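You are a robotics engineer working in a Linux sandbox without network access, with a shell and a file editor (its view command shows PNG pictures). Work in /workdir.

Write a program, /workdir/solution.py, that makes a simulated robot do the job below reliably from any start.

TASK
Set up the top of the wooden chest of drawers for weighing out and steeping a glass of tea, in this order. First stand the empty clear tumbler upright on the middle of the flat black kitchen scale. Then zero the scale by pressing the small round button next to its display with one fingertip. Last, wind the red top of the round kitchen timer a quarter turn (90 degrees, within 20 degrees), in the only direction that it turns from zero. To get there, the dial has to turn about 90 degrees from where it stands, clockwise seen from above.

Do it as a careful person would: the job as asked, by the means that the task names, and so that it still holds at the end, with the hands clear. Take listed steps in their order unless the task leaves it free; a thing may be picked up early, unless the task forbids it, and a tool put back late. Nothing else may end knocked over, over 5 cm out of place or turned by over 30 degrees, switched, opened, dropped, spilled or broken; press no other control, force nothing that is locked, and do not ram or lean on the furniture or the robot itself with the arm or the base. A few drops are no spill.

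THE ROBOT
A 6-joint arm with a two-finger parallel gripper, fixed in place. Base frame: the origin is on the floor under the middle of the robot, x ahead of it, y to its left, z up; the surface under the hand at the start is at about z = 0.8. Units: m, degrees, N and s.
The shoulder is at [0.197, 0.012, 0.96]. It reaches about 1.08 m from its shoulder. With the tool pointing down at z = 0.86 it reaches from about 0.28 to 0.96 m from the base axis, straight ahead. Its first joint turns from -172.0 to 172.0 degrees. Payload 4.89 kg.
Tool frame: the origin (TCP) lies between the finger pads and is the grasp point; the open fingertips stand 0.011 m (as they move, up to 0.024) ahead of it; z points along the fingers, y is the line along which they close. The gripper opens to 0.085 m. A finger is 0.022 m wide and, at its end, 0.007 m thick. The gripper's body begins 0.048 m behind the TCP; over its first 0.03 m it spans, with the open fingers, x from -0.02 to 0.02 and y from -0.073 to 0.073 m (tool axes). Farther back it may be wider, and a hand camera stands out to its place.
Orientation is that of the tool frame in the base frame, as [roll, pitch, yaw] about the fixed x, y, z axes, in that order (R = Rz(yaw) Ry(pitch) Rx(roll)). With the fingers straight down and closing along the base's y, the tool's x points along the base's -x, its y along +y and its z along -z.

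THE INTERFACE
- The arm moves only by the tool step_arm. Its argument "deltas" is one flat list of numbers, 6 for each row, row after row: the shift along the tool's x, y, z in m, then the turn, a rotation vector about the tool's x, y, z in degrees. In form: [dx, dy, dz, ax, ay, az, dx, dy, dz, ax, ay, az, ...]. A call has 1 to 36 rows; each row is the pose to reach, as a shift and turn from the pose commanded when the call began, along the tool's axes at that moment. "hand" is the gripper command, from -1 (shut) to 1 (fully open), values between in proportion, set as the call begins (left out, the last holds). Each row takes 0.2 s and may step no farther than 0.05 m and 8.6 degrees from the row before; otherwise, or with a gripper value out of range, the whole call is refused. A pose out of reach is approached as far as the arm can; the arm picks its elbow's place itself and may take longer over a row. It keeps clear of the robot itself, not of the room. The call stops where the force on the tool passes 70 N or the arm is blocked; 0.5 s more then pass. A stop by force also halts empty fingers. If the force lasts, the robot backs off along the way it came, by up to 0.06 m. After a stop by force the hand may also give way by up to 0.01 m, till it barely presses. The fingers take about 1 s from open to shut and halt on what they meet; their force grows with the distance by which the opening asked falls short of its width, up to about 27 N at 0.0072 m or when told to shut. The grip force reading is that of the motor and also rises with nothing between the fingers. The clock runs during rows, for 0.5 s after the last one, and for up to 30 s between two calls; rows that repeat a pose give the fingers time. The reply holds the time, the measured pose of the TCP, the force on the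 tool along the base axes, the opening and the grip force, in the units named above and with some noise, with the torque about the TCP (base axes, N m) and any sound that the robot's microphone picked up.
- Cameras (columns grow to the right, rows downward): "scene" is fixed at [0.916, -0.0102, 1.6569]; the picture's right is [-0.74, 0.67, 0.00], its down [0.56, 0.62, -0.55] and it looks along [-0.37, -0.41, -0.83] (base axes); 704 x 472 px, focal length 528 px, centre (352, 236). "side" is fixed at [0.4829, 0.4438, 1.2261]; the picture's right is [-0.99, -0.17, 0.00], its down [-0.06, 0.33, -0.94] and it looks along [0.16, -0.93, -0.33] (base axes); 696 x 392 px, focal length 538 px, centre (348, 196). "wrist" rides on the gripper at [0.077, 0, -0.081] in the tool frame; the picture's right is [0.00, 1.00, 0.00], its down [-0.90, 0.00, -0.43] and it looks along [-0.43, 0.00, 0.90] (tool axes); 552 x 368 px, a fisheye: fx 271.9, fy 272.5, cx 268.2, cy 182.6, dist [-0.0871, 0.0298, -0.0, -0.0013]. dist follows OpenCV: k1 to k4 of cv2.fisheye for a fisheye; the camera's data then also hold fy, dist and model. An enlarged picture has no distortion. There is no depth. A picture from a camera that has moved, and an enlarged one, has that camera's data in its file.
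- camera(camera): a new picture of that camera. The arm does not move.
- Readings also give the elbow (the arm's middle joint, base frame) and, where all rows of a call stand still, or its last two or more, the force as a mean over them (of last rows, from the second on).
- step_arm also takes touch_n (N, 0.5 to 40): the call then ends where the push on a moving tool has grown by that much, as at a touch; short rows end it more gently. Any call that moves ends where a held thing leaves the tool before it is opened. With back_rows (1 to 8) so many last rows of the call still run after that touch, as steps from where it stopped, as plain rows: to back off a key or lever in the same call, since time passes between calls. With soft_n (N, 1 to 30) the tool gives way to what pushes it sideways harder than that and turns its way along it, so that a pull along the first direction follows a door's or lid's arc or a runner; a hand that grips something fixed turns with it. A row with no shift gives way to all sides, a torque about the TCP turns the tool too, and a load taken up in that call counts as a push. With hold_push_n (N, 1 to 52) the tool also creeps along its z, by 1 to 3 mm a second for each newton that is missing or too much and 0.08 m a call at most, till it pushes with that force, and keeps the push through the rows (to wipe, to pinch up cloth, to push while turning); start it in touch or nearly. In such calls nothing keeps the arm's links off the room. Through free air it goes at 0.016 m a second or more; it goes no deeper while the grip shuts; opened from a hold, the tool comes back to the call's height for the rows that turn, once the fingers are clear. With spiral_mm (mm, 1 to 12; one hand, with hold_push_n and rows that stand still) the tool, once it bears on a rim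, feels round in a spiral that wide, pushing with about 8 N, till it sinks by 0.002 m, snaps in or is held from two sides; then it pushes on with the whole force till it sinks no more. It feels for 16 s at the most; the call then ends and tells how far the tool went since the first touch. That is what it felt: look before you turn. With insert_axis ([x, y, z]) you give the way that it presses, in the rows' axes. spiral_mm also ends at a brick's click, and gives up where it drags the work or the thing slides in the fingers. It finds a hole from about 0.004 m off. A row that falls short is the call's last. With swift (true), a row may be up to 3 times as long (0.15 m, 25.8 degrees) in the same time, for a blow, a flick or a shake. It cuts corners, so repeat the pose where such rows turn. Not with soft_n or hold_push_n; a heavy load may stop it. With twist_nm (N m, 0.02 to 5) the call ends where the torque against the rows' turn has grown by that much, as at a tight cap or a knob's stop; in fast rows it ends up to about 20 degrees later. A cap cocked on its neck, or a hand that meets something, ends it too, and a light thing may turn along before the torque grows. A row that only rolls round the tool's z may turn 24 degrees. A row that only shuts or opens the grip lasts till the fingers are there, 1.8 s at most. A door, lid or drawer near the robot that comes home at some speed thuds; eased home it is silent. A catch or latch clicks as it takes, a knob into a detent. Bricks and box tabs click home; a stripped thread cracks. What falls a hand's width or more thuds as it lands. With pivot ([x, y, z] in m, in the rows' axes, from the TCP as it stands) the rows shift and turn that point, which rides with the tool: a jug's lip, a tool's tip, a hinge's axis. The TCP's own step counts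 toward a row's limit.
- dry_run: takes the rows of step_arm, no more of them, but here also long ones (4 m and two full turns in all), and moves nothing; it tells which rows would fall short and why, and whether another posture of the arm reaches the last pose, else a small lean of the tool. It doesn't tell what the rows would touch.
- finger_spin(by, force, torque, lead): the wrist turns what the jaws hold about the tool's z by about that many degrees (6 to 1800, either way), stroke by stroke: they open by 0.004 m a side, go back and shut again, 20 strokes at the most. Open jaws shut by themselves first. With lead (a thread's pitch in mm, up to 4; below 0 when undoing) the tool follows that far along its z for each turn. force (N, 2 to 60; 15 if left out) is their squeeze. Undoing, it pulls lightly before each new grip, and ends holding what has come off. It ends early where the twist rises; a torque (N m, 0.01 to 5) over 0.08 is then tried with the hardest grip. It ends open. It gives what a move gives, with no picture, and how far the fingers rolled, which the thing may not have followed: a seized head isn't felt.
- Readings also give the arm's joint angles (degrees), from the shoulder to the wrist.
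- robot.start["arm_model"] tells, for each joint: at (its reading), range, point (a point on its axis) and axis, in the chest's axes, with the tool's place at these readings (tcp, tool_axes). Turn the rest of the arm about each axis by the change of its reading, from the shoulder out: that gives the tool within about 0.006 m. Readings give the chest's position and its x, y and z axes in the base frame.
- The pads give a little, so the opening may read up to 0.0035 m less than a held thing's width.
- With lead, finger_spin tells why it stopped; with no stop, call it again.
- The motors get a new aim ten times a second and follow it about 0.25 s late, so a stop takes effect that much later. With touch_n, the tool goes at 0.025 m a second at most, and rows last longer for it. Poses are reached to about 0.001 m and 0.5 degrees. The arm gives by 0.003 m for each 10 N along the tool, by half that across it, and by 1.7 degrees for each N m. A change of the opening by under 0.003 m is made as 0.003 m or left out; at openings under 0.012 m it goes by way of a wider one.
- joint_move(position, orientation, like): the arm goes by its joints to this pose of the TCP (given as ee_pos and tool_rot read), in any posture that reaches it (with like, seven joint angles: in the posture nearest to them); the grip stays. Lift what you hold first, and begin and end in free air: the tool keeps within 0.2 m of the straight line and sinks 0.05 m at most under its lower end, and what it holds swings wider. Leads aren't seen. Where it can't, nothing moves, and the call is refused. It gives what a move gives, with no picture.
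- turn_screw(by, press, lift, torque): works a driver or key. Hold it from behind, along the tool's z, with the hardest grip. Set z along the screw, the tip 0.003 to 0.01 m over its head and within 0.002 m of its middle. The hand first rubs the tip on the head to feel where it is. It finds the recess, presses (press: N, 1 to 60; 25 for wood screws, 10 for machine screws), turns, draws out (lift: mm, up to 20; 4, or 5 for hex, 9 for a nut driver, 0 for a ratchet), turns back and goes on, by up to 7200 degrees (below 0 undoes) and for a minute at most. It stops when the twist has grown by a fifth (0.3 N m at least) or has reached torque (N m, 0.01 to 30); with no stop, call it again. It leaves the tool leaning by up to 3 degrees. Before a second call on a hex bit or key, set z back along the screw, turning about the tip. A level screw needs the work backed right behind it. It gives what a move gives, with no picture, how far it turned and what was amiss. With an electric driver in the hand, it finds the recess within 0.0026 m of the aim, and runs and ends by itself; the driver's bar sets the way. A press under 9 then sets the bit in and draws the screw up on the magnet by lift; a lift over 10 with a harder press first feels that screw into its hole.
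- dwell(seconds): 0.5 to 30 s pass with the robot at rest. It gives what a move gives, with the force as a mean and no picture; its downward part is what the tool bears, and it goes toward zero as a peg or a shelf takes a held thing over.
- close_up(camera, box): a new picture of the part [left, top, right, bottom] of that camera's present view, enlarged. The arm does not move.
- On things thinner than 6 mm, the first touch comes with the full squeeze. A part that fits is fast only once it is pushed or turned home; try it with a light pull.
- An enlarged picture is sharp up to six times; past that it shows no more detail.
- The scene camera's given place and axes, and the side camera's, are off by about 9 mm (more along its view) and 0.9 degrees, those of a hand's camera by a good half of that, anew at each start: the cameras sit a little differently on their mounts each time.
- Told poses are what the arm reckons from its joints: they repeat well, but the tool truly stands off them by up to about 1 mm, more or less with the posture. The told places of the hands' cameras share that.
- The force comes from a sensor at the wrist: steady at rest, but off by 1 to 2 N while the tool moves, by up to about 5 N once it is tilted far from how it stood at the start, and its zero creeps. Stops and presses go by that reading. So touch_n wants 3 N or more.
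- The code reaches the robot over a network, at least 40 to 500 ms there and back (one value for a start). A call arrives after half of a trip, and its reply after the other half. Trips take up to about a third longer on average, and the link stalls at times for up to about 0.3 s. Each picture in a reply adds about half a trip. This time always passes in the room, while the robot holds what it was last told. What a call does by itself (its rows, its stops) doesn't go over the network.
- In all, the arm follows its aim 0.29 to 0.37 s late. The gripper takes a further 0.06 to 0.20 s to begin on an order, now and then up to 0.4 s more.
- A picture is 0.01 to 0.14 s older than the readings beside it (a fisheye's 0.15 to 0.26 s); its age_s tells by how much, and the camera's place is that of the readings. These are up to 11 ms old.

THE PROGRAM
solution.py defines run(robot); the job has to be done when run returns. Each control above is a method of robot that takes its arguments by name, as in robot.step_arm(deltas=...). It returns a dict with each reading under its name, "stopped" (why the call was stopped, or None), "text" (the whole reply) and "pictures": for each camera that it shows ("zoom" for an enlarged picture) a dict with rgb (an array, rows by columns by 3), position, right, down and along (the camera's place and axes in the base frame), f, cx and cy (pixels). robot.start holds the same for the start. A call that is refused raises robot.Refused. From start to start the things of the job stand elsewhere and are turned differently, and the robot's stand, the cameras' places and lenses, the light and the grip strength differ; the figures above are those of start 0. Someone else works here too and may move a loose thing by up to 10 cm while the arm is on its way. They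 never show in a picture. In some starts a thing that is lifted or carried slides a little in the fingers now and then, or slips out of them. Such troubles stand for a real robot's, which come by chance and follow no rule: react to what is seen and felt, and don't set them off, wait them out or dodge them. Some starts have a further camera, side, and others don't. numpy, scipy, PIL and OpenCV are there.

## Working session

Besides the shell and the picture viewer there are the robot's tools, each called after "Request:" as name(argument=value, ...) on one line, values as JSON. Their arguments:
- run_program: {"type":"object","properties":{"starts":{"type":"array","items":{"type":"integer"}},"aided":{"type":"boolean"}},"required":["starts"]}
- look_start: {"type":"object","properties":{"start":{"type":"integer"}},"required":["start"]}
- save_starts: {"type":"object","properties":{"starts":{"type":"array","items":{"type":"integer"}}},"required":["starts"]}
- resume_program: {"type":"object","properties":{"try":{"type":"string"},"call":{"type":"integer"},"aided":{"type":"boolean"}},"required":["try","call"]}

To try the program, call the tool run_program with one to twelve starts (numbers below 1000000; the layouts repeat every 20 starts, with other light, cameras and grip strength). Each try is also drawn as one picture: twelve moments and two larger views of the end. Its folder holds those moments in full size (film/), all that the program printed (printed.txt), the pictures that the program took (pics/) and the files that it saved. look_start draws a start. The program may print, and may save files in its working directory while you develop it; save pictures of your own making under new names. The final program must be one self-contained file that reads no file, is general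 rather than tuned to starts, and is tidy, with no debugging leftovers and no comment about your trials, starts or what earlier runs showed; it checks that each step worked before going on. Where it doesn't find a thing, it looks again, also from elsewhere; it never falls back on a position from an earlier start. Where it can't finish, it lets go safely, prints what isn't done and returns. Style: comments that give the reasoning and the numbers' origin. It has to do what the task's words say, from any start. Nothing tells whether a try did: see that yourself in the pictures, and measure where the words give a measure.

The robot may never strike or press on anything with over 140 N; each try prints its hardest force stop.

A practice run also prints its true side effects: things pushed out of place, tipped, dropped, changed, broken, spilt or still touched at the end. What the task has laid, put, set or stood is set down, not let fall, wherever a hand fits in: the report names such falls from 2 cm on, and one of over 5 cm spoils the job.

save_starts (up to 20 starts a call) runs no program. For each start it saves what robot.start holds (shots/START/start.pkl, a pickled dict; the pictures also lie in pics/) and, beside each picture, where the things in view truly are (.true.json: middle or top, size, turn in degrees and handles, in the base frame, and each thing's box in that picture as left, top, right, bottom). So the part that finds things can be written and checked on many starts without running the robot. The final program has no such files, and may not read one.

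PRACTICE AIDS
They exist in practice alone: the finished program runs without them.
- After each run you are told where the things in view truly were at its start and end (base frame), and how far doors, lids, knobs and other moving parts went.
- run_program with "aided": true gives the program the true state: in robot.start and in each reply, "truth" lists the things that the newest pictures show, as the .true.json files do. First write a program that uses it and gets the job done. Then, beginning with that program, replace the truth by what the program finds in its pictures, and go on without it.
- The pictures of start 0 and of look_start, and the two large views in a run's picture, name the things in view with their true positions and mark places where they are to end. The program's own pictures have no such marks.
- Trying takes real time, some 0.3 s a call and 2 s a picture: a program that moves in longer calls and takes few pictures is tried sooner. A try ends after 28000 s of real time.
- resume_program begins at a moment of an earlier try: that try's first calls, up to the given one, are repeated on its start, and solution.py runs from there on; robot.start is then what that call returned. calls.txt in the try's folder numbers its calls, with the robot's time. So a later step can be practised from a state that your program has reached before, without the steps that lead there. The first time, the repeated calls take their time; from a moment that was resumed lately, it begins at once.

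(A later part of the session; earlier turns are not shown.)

View /workdir/pics/m_scene_0.png

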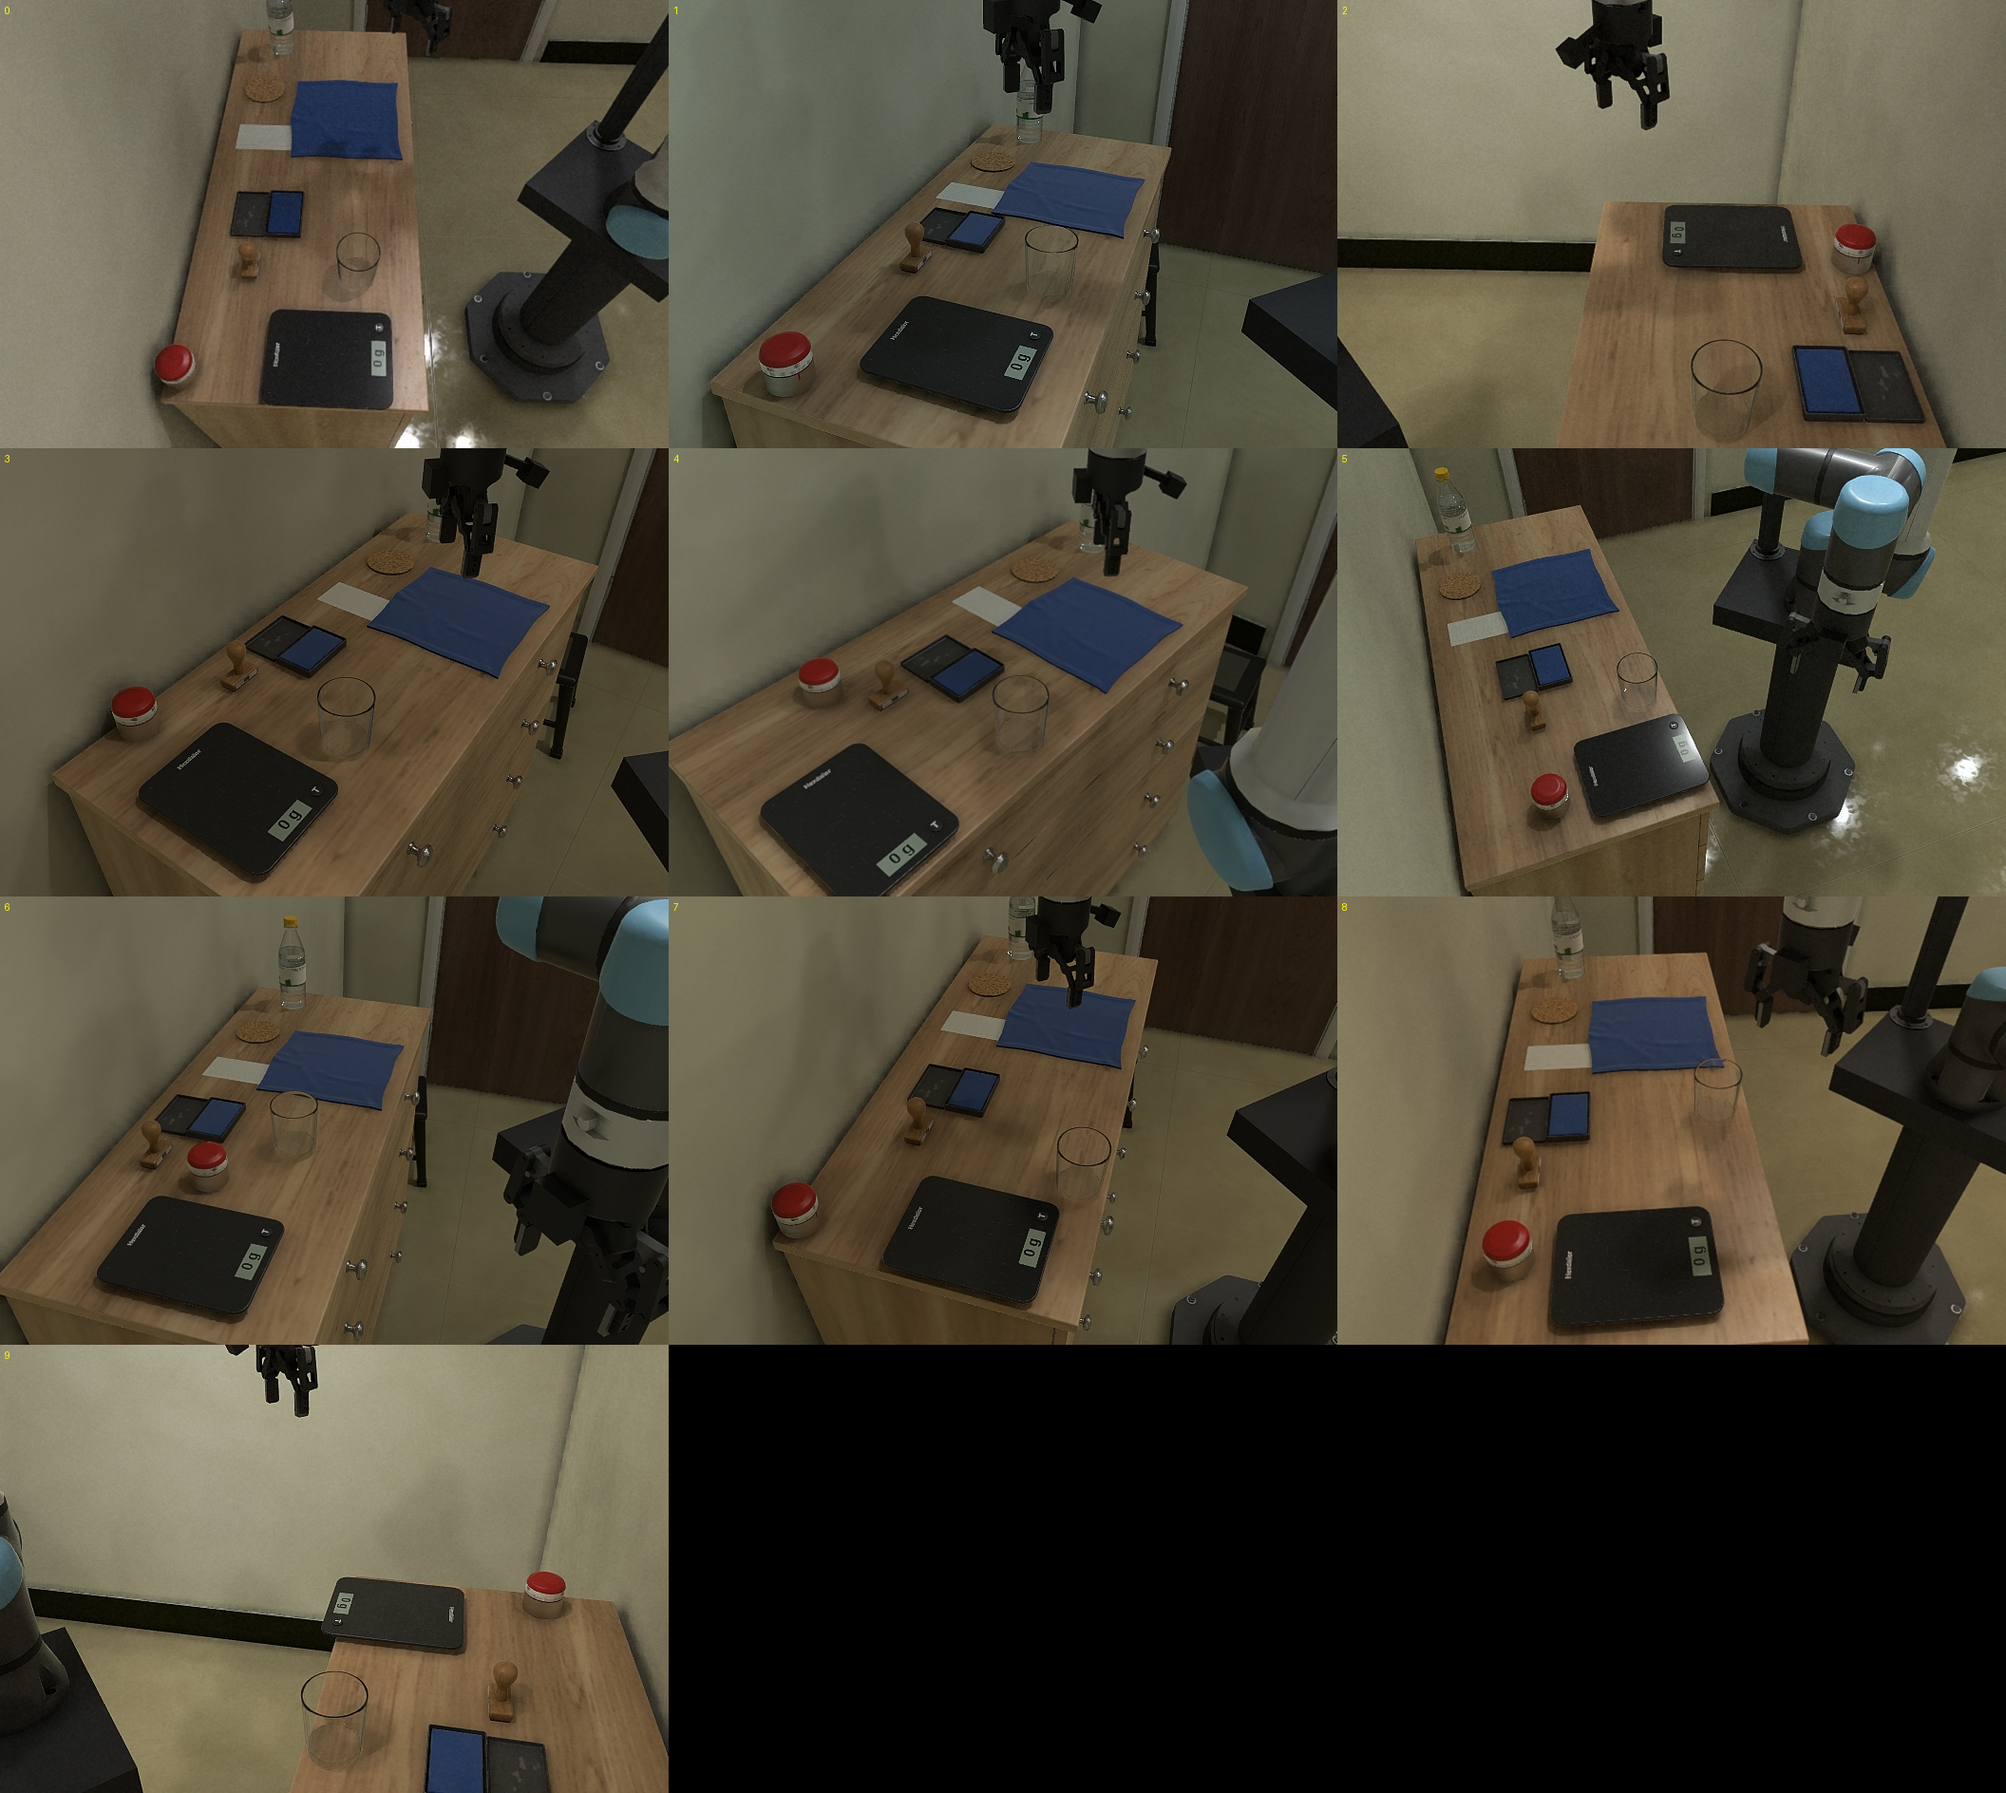

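View /workdir/pics/m_scene_1.png

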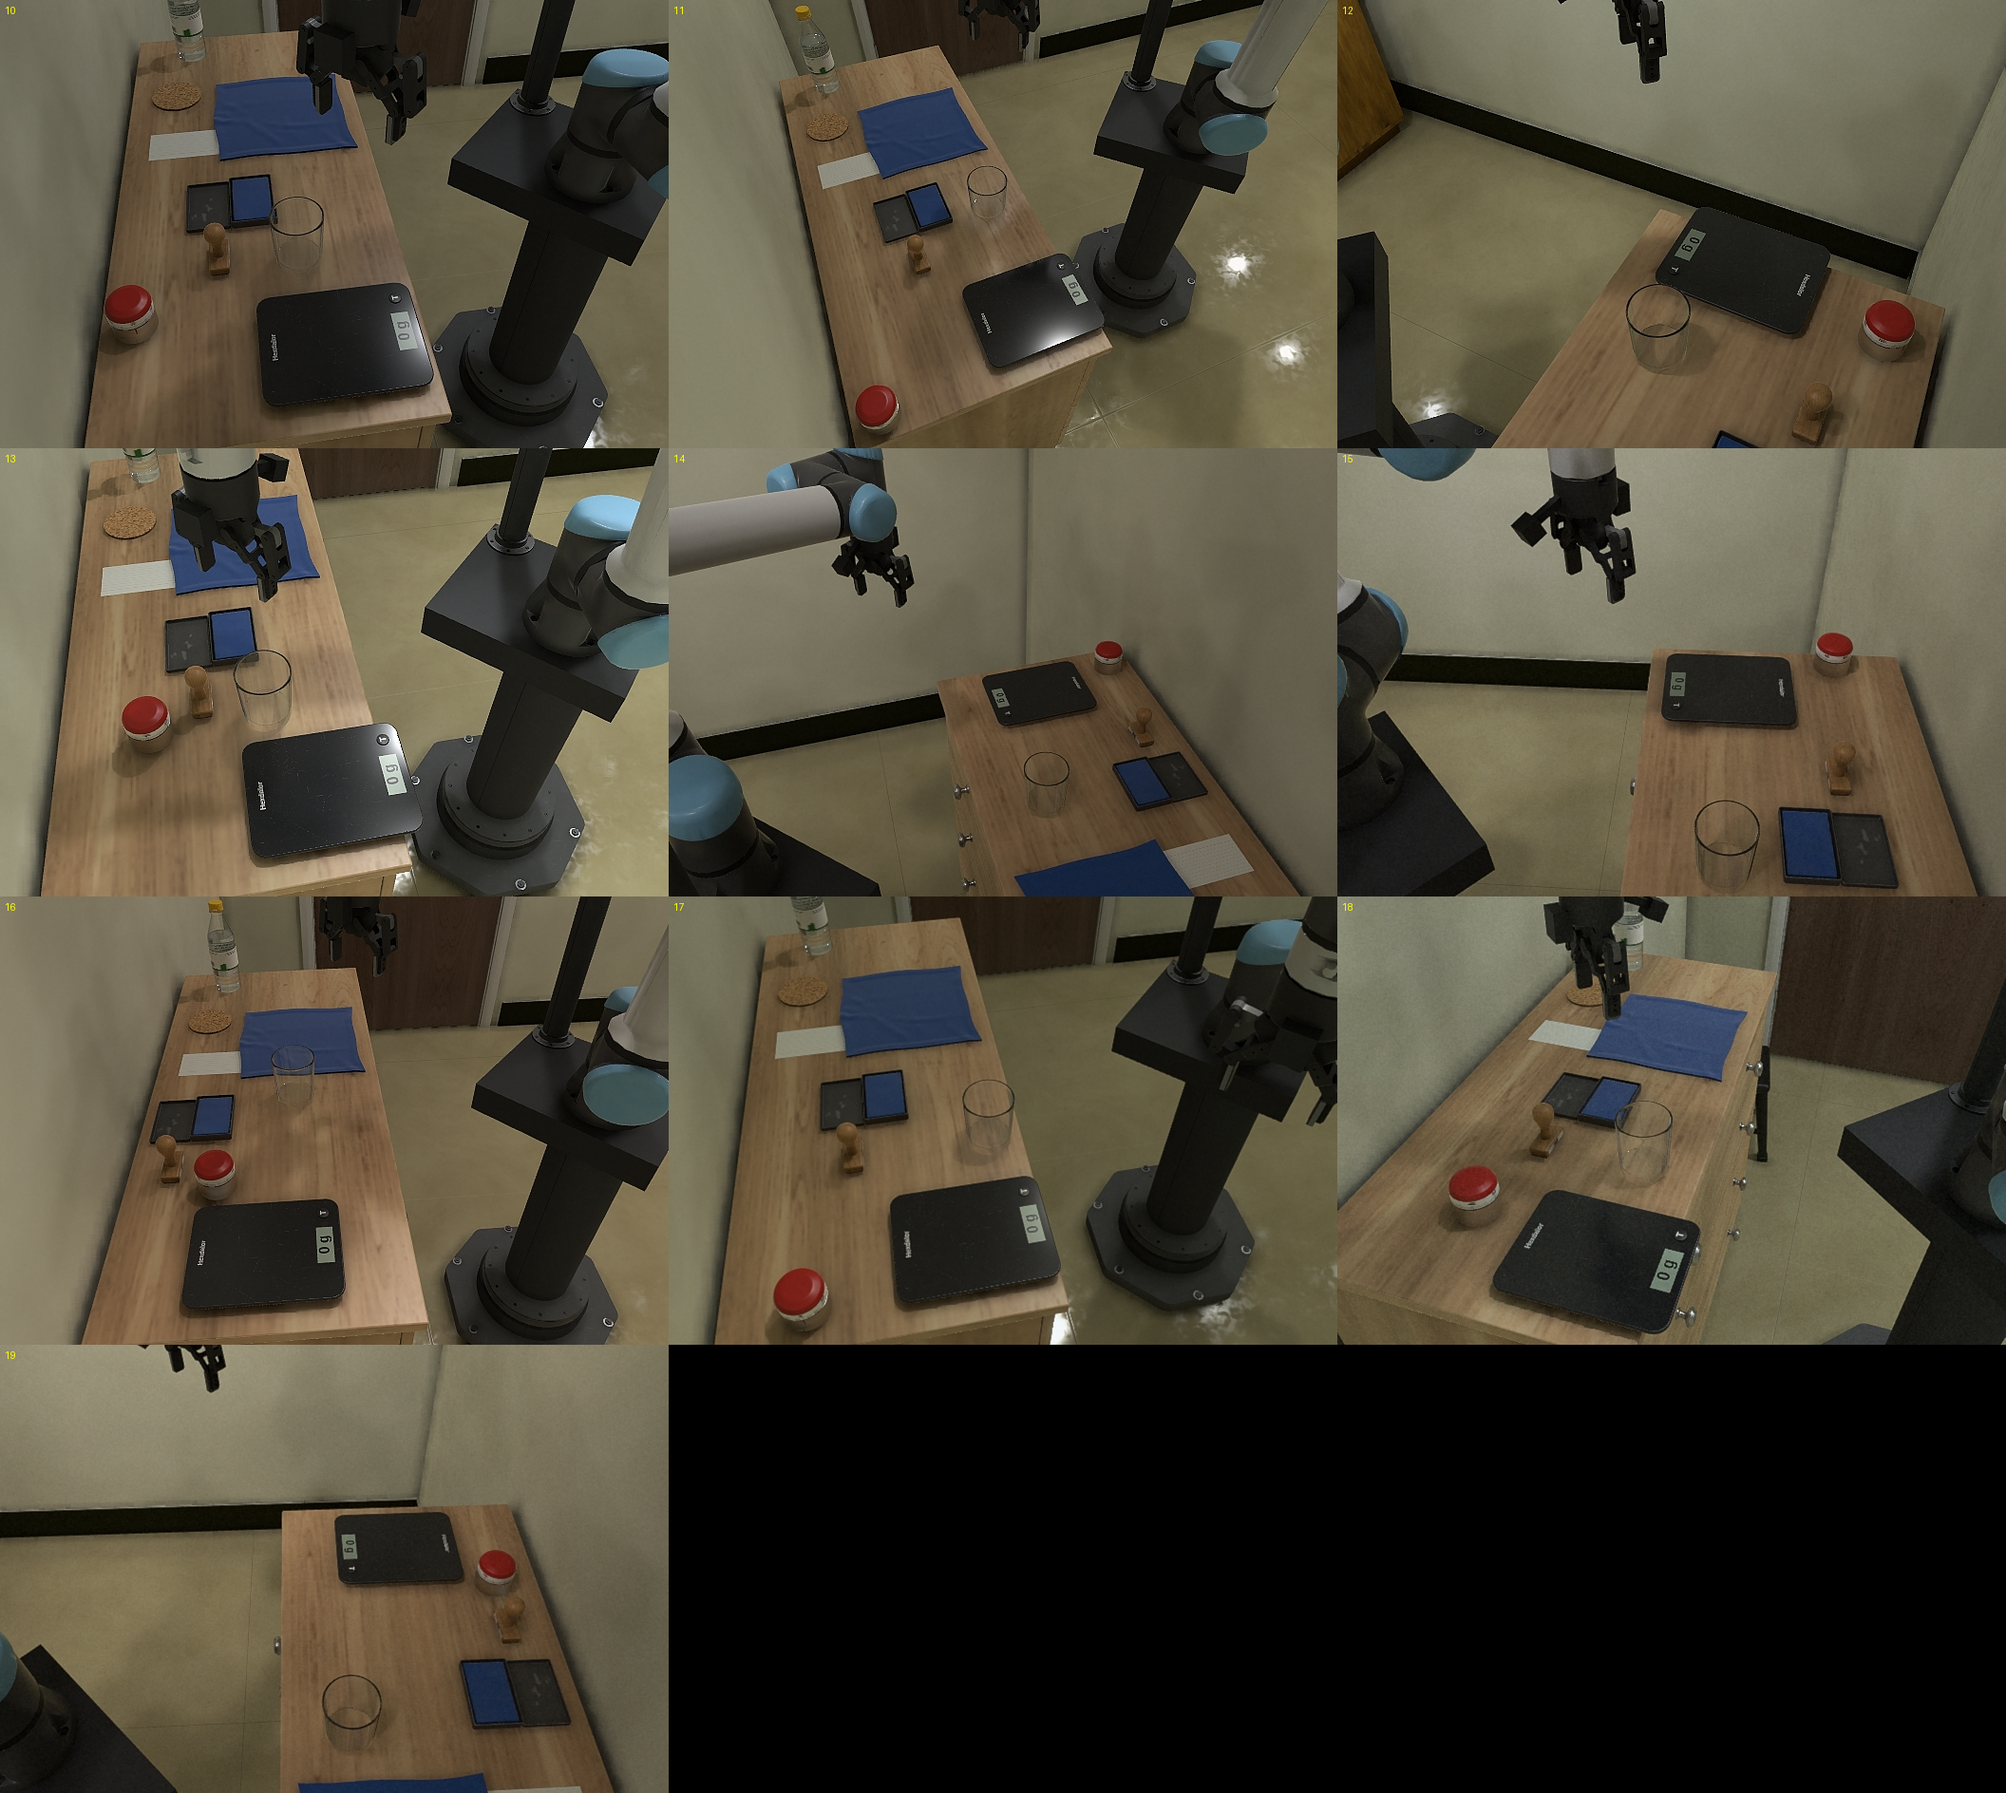

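View /workdir/pics/m_side_0.png

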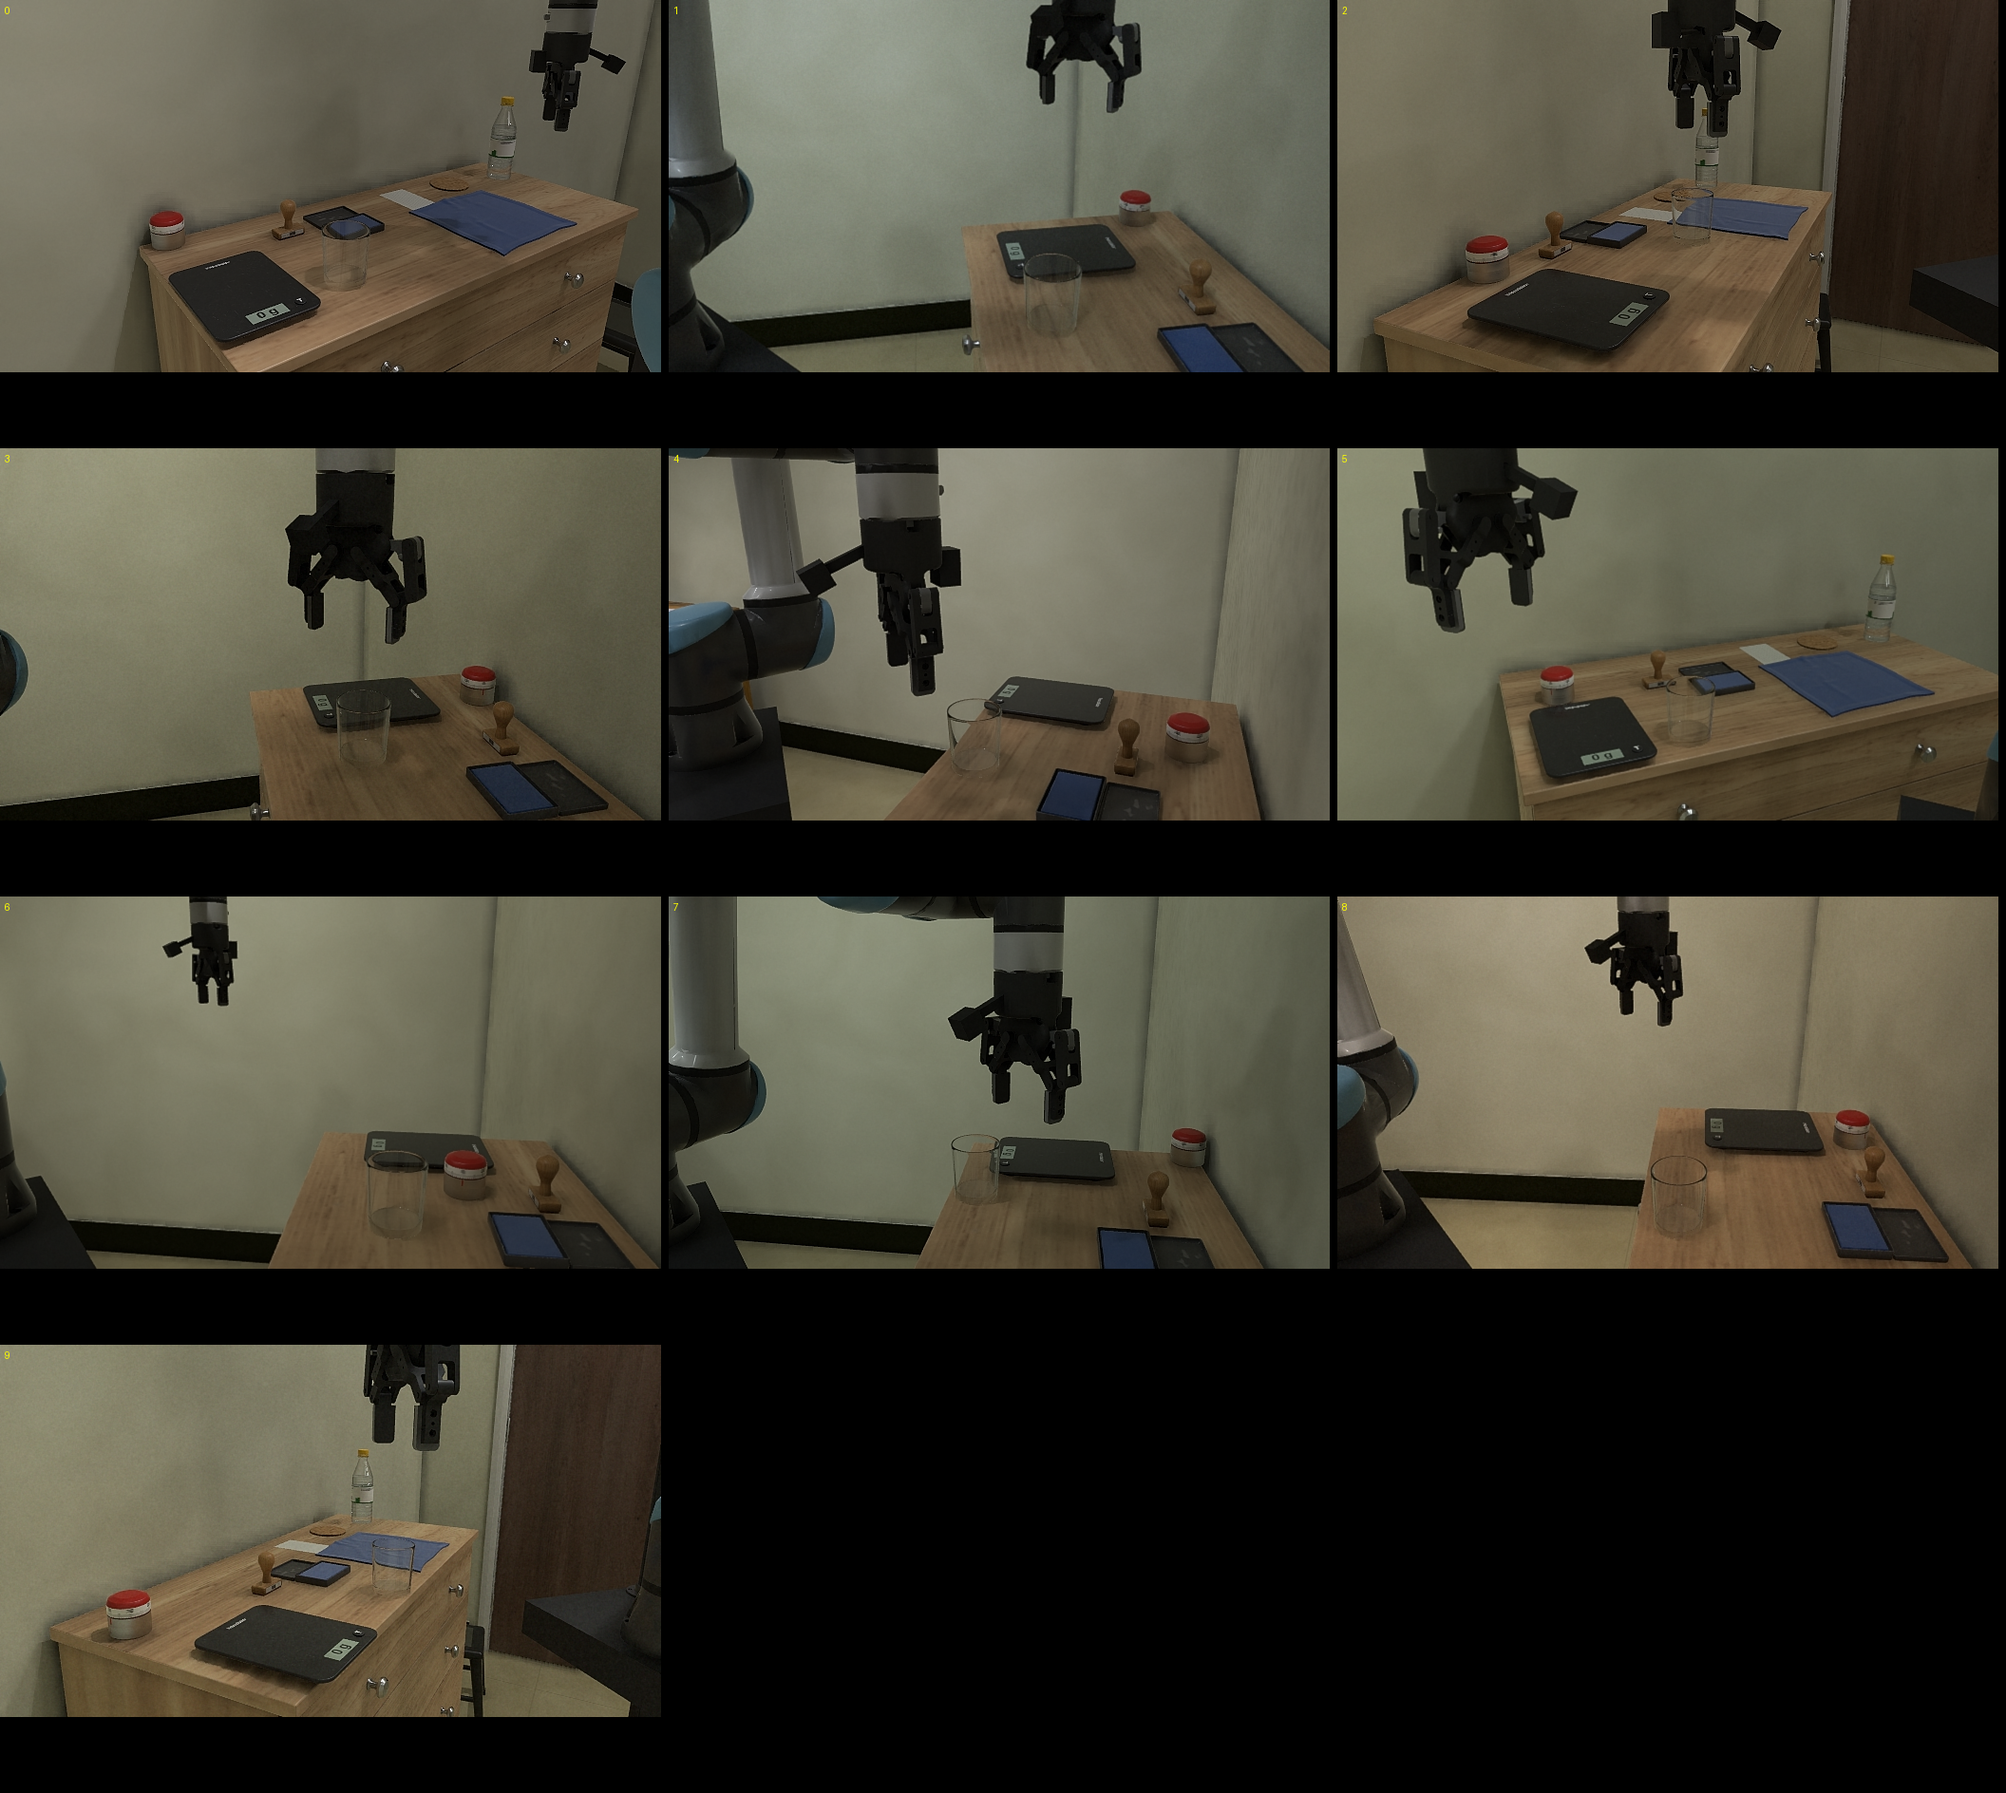

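```bash
mkdir -p /workdir/dev; cd /workdir; cat > dev/base.py <<'E'
import numpy as np, cv2, pickle
from scipy.spatial.transform import Rotation as Rot

def tool_down(yaw, tilt=0.0):
    """yaw: azimuth the camera looks toward (tool -x); tilt>0 leans fingertips toward that azimuth."""
    R0 = np.diag([-1.0, 1.0, -1.0])
    return Rot.from_euler('z', yaw, degrees=True).as_matrix() @ Rot.from_euler('y', -tilt, degrees=True).as_matrix() @ R0

class Arm:
    def __init__(s, robot):
        s.robot = robot; s.last = robot.start; s.log = []
    def note(s, r, tag=''):
        s.last = r
        print(tag, 't=%.1f' % r['time_s'], r['ee_pos'], r['tool_rot'], 'F', r['contact_force'], 'T', r['ft_torque'], 'w', r['width'], r['finger_force'], 'STOP' if r['stopped'] else '', r['stopped'] or '', list(r.get('pictures', {})))
        extra = [l for l in r['text'].split('\n') if l.split(':')[0] not in ('time_s','ee_pos','tool_rot','contact_force','ft_torque','width','finger_force','joint angles','elbow','chest position','chest axes')]
        if extra: print('    ', extra)
        return r
    @property
    def p(s): return np.array(s.last['ee_pos'], float)
    @property
    def R(s): return Rot.from_euler('xyz', s.last['tool_rot'], degrees=True).as_matrix()
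    def rows(s, p, R=None, step=0.04, turn=8.0):
        R0, p0 = s.R, s.p
        R = R0 if R is None else R
        d = R0.T @ (np.asarray(p) - p0); rv = Rot.from_matrix(R0.T @ R).as_rotvec(degrees=True)
        n = max(1, int(np.ceil(max(np.linalg.norm(d) / step, np.linalg.norm(rv) / turn))))
        n = min(n, 36)
        return [float(v) for k in range(1, n + 1) for v in np.r_[d * k / n, rv * k / n]]
    def move(s, p, R=None, step=0.04, turn=8.0, tag='move', **kw):
        return s.note(s.robot.step_arm(deltas=s.rows(p, R, step, turn), **kw), tag)
    def hand(s, w, n=1):
        return s.note(s.robot.step_arm(deltas=[0.0] * 6 * n, hand=float(np.clip(w / 0.085 * 2 - 1, -1, 1))), 'hand')
    def pic(s, cam, tag):
        r = s.robot.camera(camera=cam); s.log.append((tag, {k: v for k, v in r.items()})); return r
    def zoom(s, cam, box, tag):
        r = s.robot.close_up(camera=cam, box=[int(b) for b in box]); s.log.append((tag, {k: v for k, v in r.items()})); return r
    def save(s):
        pickle.dump(s.log, open('log.pkl', 'wb'))

def project(c, P):
    P = np.asarray(P, float) - c['position']
    x, y, z = P @ c['right'], P @ c['down'], P @ c['along']
    if c.get('model') == 'fisheye':
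        r = np.hypot(x, y) + 1e-12; th = np.arctan2(r, z); k = c['dist']
        td = th * (1 + k[0]*th**2 + k[1]*th**4 + k[2]*th**6 + k[3]*th**8)
        return np.stack([c['cx'] + c['f']*td*x/r, c['cy'] + c['fy']*td*y/r], -1)
    return np.stack([c['cx'] + c['f']*x/z, c['cy'] + c.get('fy', c['f'])*y/z], -1)
def box_at(c, P, half):
    u, v = project(c, P); H, W = c['rgb'].shape[:2]
    hx, hy = half * 1.5, half
    u = np.clip(u, hx, W - hx); v = np.clip(v, hy, H - hy)
    return [u - hx, v - hy, u + hx, v + hy]
def truth(r):
    return {t['name']: t for t in r['truth']} if isinstance(r['truth'], list) else r['truth']
E
cat > dev/e1.py <<'E'
def run(robot):
    a = Arm(robot)
    print(type(robot.start['truth']), str(robot.start['truth'])[:600])
    T = truth(robot.start)
    g = np.array(T['tumbler']['centre']); pan = np.array(T['kitchen scale pan']['top']); dial = np.array(T['dial']['centre']); btn = np.array(T['kitchen scale tare button']['centre'])
    r = a.move([g[0], g[1], 1.05], tool_down(-45))
    print(r['text']); print(r.keys())
    r = a.pic('wrist', 'g_high'); print(r['text']); print(r.keys())
    r = a.zoom('wrist', box_at(r['pictures']['wrist'], g + [0, 0, 0.03], 70), 'g_high_z'); print(r['text']); print({k: (v if k != 'rgb' else v.shape) for k, v in r['pictures']['zoom'].items()})
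    a.move([g[0], g[1], 0.93], tool_down(-45))
    r = a.pic('wrist', 'g_low')
    r = a.zoom('wrist', box_at(r['pictures']['wrist'], g + [0, 0, 0.046], 120), 'g_low_z')
    a.move([g[0], g[1], 1.0], tool_down(-45))
    a.move([pan[0], pan[1], 1.0], tool_down(-45))
    r = a.pic('wrist', 's')
    r = a.zoom('wrist', box_at(r['pictures']['wrist'], btn + [0.02, 0.02, 0], 60), 's_z')
    r = a.zoom('scene', box_at(robot.start['pictures']['scene'], dial, 40), 'd_scene')
    r = a.zoom('side', box_at(robot.start['pictures']['side'], dial, 33), 'd_side')
    a.move([0.84, -0.32, 0.96], tool_down(-30, 20))
    r = a.pic('wrist', 'd'); print(r['truth'])
    r = a.zoom('wrist', box_at(r['pictures']['wrist'], dial, 60), 'd_z')
    a.pic('side', 'sd'); a.pic('scene', 'sc')
    a.save()
E
cat dev/base.py dev/e1.py > solution.py
```

```text
(no output)
```

Request:
run_program(starts=[0], aided=true)

```text
start 0: the program ran to its end; ended at 12 s after 17 calls; force stops 0; side effects: none; picture: runs/002_start0/film.png
truly, at the start (base frame, m): tumbler middle [0.589, -0.305, 0.846], turned -71.0 degrees; kitchen scale pan top [0.753, -0.231, 0.818], turned -135.0 degrees; kitchen scale tare button middle [0.641, -0.197, 0.819], slid to -0.0 (shut 0.0, open 0.002); dial middle [0.942, -0.376, 0.848], turned to 0.0 degrees (shut 0.0, open 355.0); microfibre cloth middle [0.317, -0.623, 0.803], its own corners [[0.313, -0.44, 0.803], [0.139, -0.62, 0.803], [0.319, -0.797, 0.803], [0.492, -0.617, 0.804]], 100% lying open; index card middle [0.495, -0.707, 0.8], turned -45.0 degrees; lid middle [0.26, -0.925, 1.01], turned -45.0 degrees; top chest drawer middle [0.436, -0.507, 0.679], slid to 0.0 (shut 0.0, open 0.343); coaster middle [0.395, -0.833, 0.803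], turned -45.0 degrees; water bottle middle [0.26, -0.925, 0.906], turned -45.0 degrees; ink pad middle [0.627, -0.529, 0.808], turned -135.0 degrees
truly, at the end (base frame, m): tumbler middle [0.589, -0.305, 0.846], turned -71.0 degrees; kitchen scale pan top [0.753, -0.231, 0.818], turned -135.0 degrees; kitchen scale tare button middle [0.641, -0.197, 0.819], slid to -0.0 (shut 0.0, open 0.002); dial middle [0.942, -0.376, 0.848], turned to 0.0 degrees (shut 0.0, open 355.0); kitchen timer middle [0.942, -0.376, 0.817], turned 36.0 degrees; kitchen scale middle [0.74, -0.218, 0.809], turned -135.0 degrees; rubber stamp middle [0.726, -0.459, 0.839], turned -135.0 degrees; ink pad middle [0.627, -0.529, 0.808], turned -135.0 degrees
truly, parts that move: kitchen scale tare button slides from 0 (shut) to 2 (open) mm: -0 at the start, -0 to -0 on the way, -0 at the end; dial turns from 0 (shut) to 355 (open) degrees: 0 at the start, 0 to 0 on the way, 0 at the end; top chest drawer slides from 0 (shut) to 343 (open) mm: 0 at the start, 0 to 0 on the way, 0 at the end
, 'contact_force', 'ft_torque', 'width', 'finger_force', 'joint angles', 'elbow', "joints allow a turn about the tool's z of", 'chest position', 'chest axes', 'truth', 'pictures'])
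taken
dict_keys(['stopped', 'text', 'taken', 'truth', 'pictures'])
2.27 times; it has an f, cx and cy of its own
{'position': array([ 0.5353, -0.251 ,  1.1319]), 'right': array([0.7091, 0.7051, 0.0012]), 'down': array([ 0.6362, -0.6405,  0.4301]), 'along': array([ 0.304 , -0.3042, -0.9028]), 'f': 616.3, 'cx': 276.5, 'cy': 390.4, 'age_s': 0.216, 'rgb': (552, 552, 3)}
move t=5.0 [0.589, -0.3048, 0.9298] [179.9, 0.2, 135.4] F [0.1, 0.1, 0.0] T [-0.03, 0.02, 0.01] w 0.0853 0.1   []
     ["joints allow a turn about the tool's z of: [170.0, -170.0]"]
move t=6.6 [0.5892, -0.3052, 1.0002] [179.9, 0.1, 134.9] F [-0.4, -0.3, -0.2] T [0.01, -0.07, -0.04] w 0.0853 0.0   []
     ["joints allow a turn about the tool's z of: [170.0, -170.0]"]
move t=8.5 [0.7533, -0.2312, 1.0] [-179.7, -0.1, 134.9] F [-0.3, -0.5, -0.4] T [0.04, -0.04, -0.02] w 0.0853 0.0   []
     ["joints allow a turn about the tool's z of: [160.0, -190.0]"]
move t=11.0 [0.8396, -0.3211, 0.96] [179.7, 20.0, 149.9] F [1.3, -0.4, -0.7] T [0.01, 0.14, -0.09] w 0.0853 0.0   []
     ["joints allow a turn about the tool's z of: [170.0, -170.0]"]
[{'name': 'tumbler', 'centre': [0.589, -0.305, 0.846], 'size': [0.08, 0.078, 0.092], 'yaw': -71.0, 'tilt': 0, 'foot_top_z': [0.8, 0.892]}, {'name': 'kitchen scale pan', 'top': [0.753, -0.231, 0.818], 'size': [0.146, 0.14], 'yaw': -135.0}, {'name': 'kitchen scale tare button', 'centre': [0.641, -0.197, 0.819], 'handles': [[0.641, -0.197, 0.821]], 'moves': 'slides', 'axis': [0.0, 0.0, -1.0], 'now': -0.0, 'shut_open': [0.0, 0.002]}, {'name': 'dial', 'centre': [0.942, -0.376, 0.848], 'moves': 'turns', 'axis': [0.0, 0.0, -1.0], 'pivot': [0.942, -0.376, 0.839], 'now': 0.0, 'shut_open': [0.0, 355.0]}, {'name': 'kitchen timer', 'centre': [0.942, -0.376, 0.817], 'size': [0.062, 0.062, 0.034],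 'yaw': 36.0, 'tilt': 0, 'foot_top_z': [0.8, 0.834]}, {'name': 'kitchen scale', 'centre': [0.74, -0.218, 0.809], 'size': [0.17, 0.22, 0.018], 'yaw': -135.0, 'tilt': 0, 'foot_top_z': [0.8, 0.818]}, {'name': 'rubber stamp', 'centre': [0.726, -0.459, 0.839], 'size': [0.062, 0.032, 0.078], 'yaw': -135.0, 'tilt': 0, 'foot_top_z': [0.8, 0.878], 'handles': [[0.726, -0.459, 0.861]]}, {'name': 'ink pad', 'centre': [0.627, -0.529, 0.808], 'size': [0.11, 0.144, 0.016], 'yaw': -135.0, 'tilt': 0, 'foot_top_z': [0.8, 0.816]}]
```

```bash
cd /workdir; ls runs/002_start0 runs/002_start0/pics; head -c 1800 runs/002_start0/printed.txt; cat runs/002_start0/calls.txt | cut -c1-150
cat > dev/mont.py <<'E'
import sys
from PIL import Image, ImageDraw
def mont(ims, names, out, cols=3, cell=(552,420)):
    rows=(len(ims)+cols-1)//cols
    M=Image.new('RGB',(cell[0]*cols,cell[1]*rows))
    for i,(im,n) in enumerate(zip(ims,names)):
        if not isinstance(im,Image.Image): im=Image.fromarray(im)
        k=min(cell[0]/im.width,cell[1]/im.height); im=im.resize((int(im.width*k),int(im.height*k)),Image.LANCZOS)
        x,y=(i%cols)*cell[0],(i//cols)*cell[1]
        M.paste(im,(x,y)); ImageDraw.Draw(M).text((x+4,y+4),str(n),fill='yellow')
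    M.save(out)
if __name__=='__main__':
    fs=sys.argv[3:]
    mont([Image.open(f).convert('RGB') for f in fs],[f.split('/')[-1] for f in fs],sys.argv[1],int(sys.argv[2]))
E
python3 dev/mont.py pics/a.png 3 $(ls runs/002_start0/pics/*.png | grep -v 000_)
```

```text
runs/002_start0:
calls.txt
film
film.png
log.pkl
pics
printed.txt
solution.py

runs/002_start0/pics:
000_scene.json
000_scene.png
000_side.json
000_side.png
000_wrist.json
000_wrist.png
002_wrist.json
002_wrist.png
003_zoom.json
003_zoom.png
005_wrist.json
005_wrist.png
007_zoom.json
007_zoom.png
010_wrist.json
010_wrist.png
011_zoom.json
011_zoom.png
012_zoom.json
012_zoom.png
013_zoom.json
013_zoom.png
016_wrist.json
016_wrist.png
017_zoom.json
017_zoom.png
018_side.json
018_side.png
019_scene.json
019_scene.png
<class 'list'> [{'name': 'tumbler', 'centre': [0.589, -0.305, 0.846], 'size': [0.08, 0.078, 0.092], 'yaw': -71.0, 'tilt': 0, 'foot_top_z': [0.8, 0.892]}, {'name': 'kitchen scale pan', 'top': [0.753, -0.231, 0.818], 'size': [0.146, 0.14], 'yaw': -135.0}, {'name': 'kitchen scale tare button', 'centre': [0.641, -0.197, 0.819], 'handles': [[0.641, -0.197, 0.821]], 'moves': 'slides', 'axis': [0.0, 0.0, -1.0], 'now': -0.0, 'shut_open': [0.0, 0.002]}, {'name': 'dial', 'centre': [0.942, -0.376, 0.848], 'moves': 'turns', 'axis': [0.0, 0.0, -1.0], 'pivot': [0.942, -0.376, 0.839], 'now': 0.0, 'shut_open': [0.0, 355.0]}
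move t=3.0 [0.5891, -0.3048, 1.05] [-179.9, -0.1, 134.8] F [0.2, -0.6, -0.2] T [0.05, 0.02, 0.0] w 0.0853 0.1   []
     ["joints allow a turn about the tool's z of: [170.0, -170.0]"]
time_s: 3.0
ee_pos: [0.5891, -0.3048, 1.05]
tool_rot: [-179.9, -0.1, 134.8]
contact_force: [0.2, -0.6, -0.2]
ft_torque: [0.05, 0.02, 0.0]
width: 0.0853
finger_force: 0.1
joint angles: [-42.6, 15.3, 0.0, 86.2, 101.3, 90.1, 2.6]
elbow: [0.1469, -0.0711, 1.3699]
joints allow a turn about the tool's z of: [170.0, -170.0]
chest position: [0.0001, -0.0001, 0.9599]
chest axes: [[1.0, 0.0001, -0.0001], [-0.0001, 1.0, 0.0], [0.0001, 0.0, 1.0]]
dict_keys(['stopped', 'text', 'time_s', 'ee_pos', 'tool_rot', 'contact_force', 'ft_torque', 'width', 'finger_force', 'joint angles', 'elbow', "joints allow a turn about the tool's z of", 'chest position', 'chest axes', 'truth', 'pictures'])
taken
dict_keys(['stopped', 'text', 'taken', 'truth', 'pictures'])
2.27 times; it has an f, cx and cy of its own
{'position': array([ 0.5353, -0.251 ,  1.1319]), 'right': array([0.7091, 0.7051, 0.0012]), 'down': array([ 0.6362, -0.6405,  0.4301]), 'along': array([ 0.304 , -0.3042, -0.9028]), 'f': 616.3, 'cx': 276.5, 'cy1 3.0 s step_arm
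2 3.1 s camera
3 3.3 s close_up
4 5.0 s step_arm
5 5.1 s camera
6 5.4 s close_up
7 6.6 s step_arm
8 8.5 s step_arm
9 8.6 s camera
10 8.8 s close_up
11 9.1 s close_up
12 9.3 s close_up
13 11.0 s step_arm
14 11.2 s camera
15 11.4 s close_up
16 11.6 s camera
17 11.8 s camera
```

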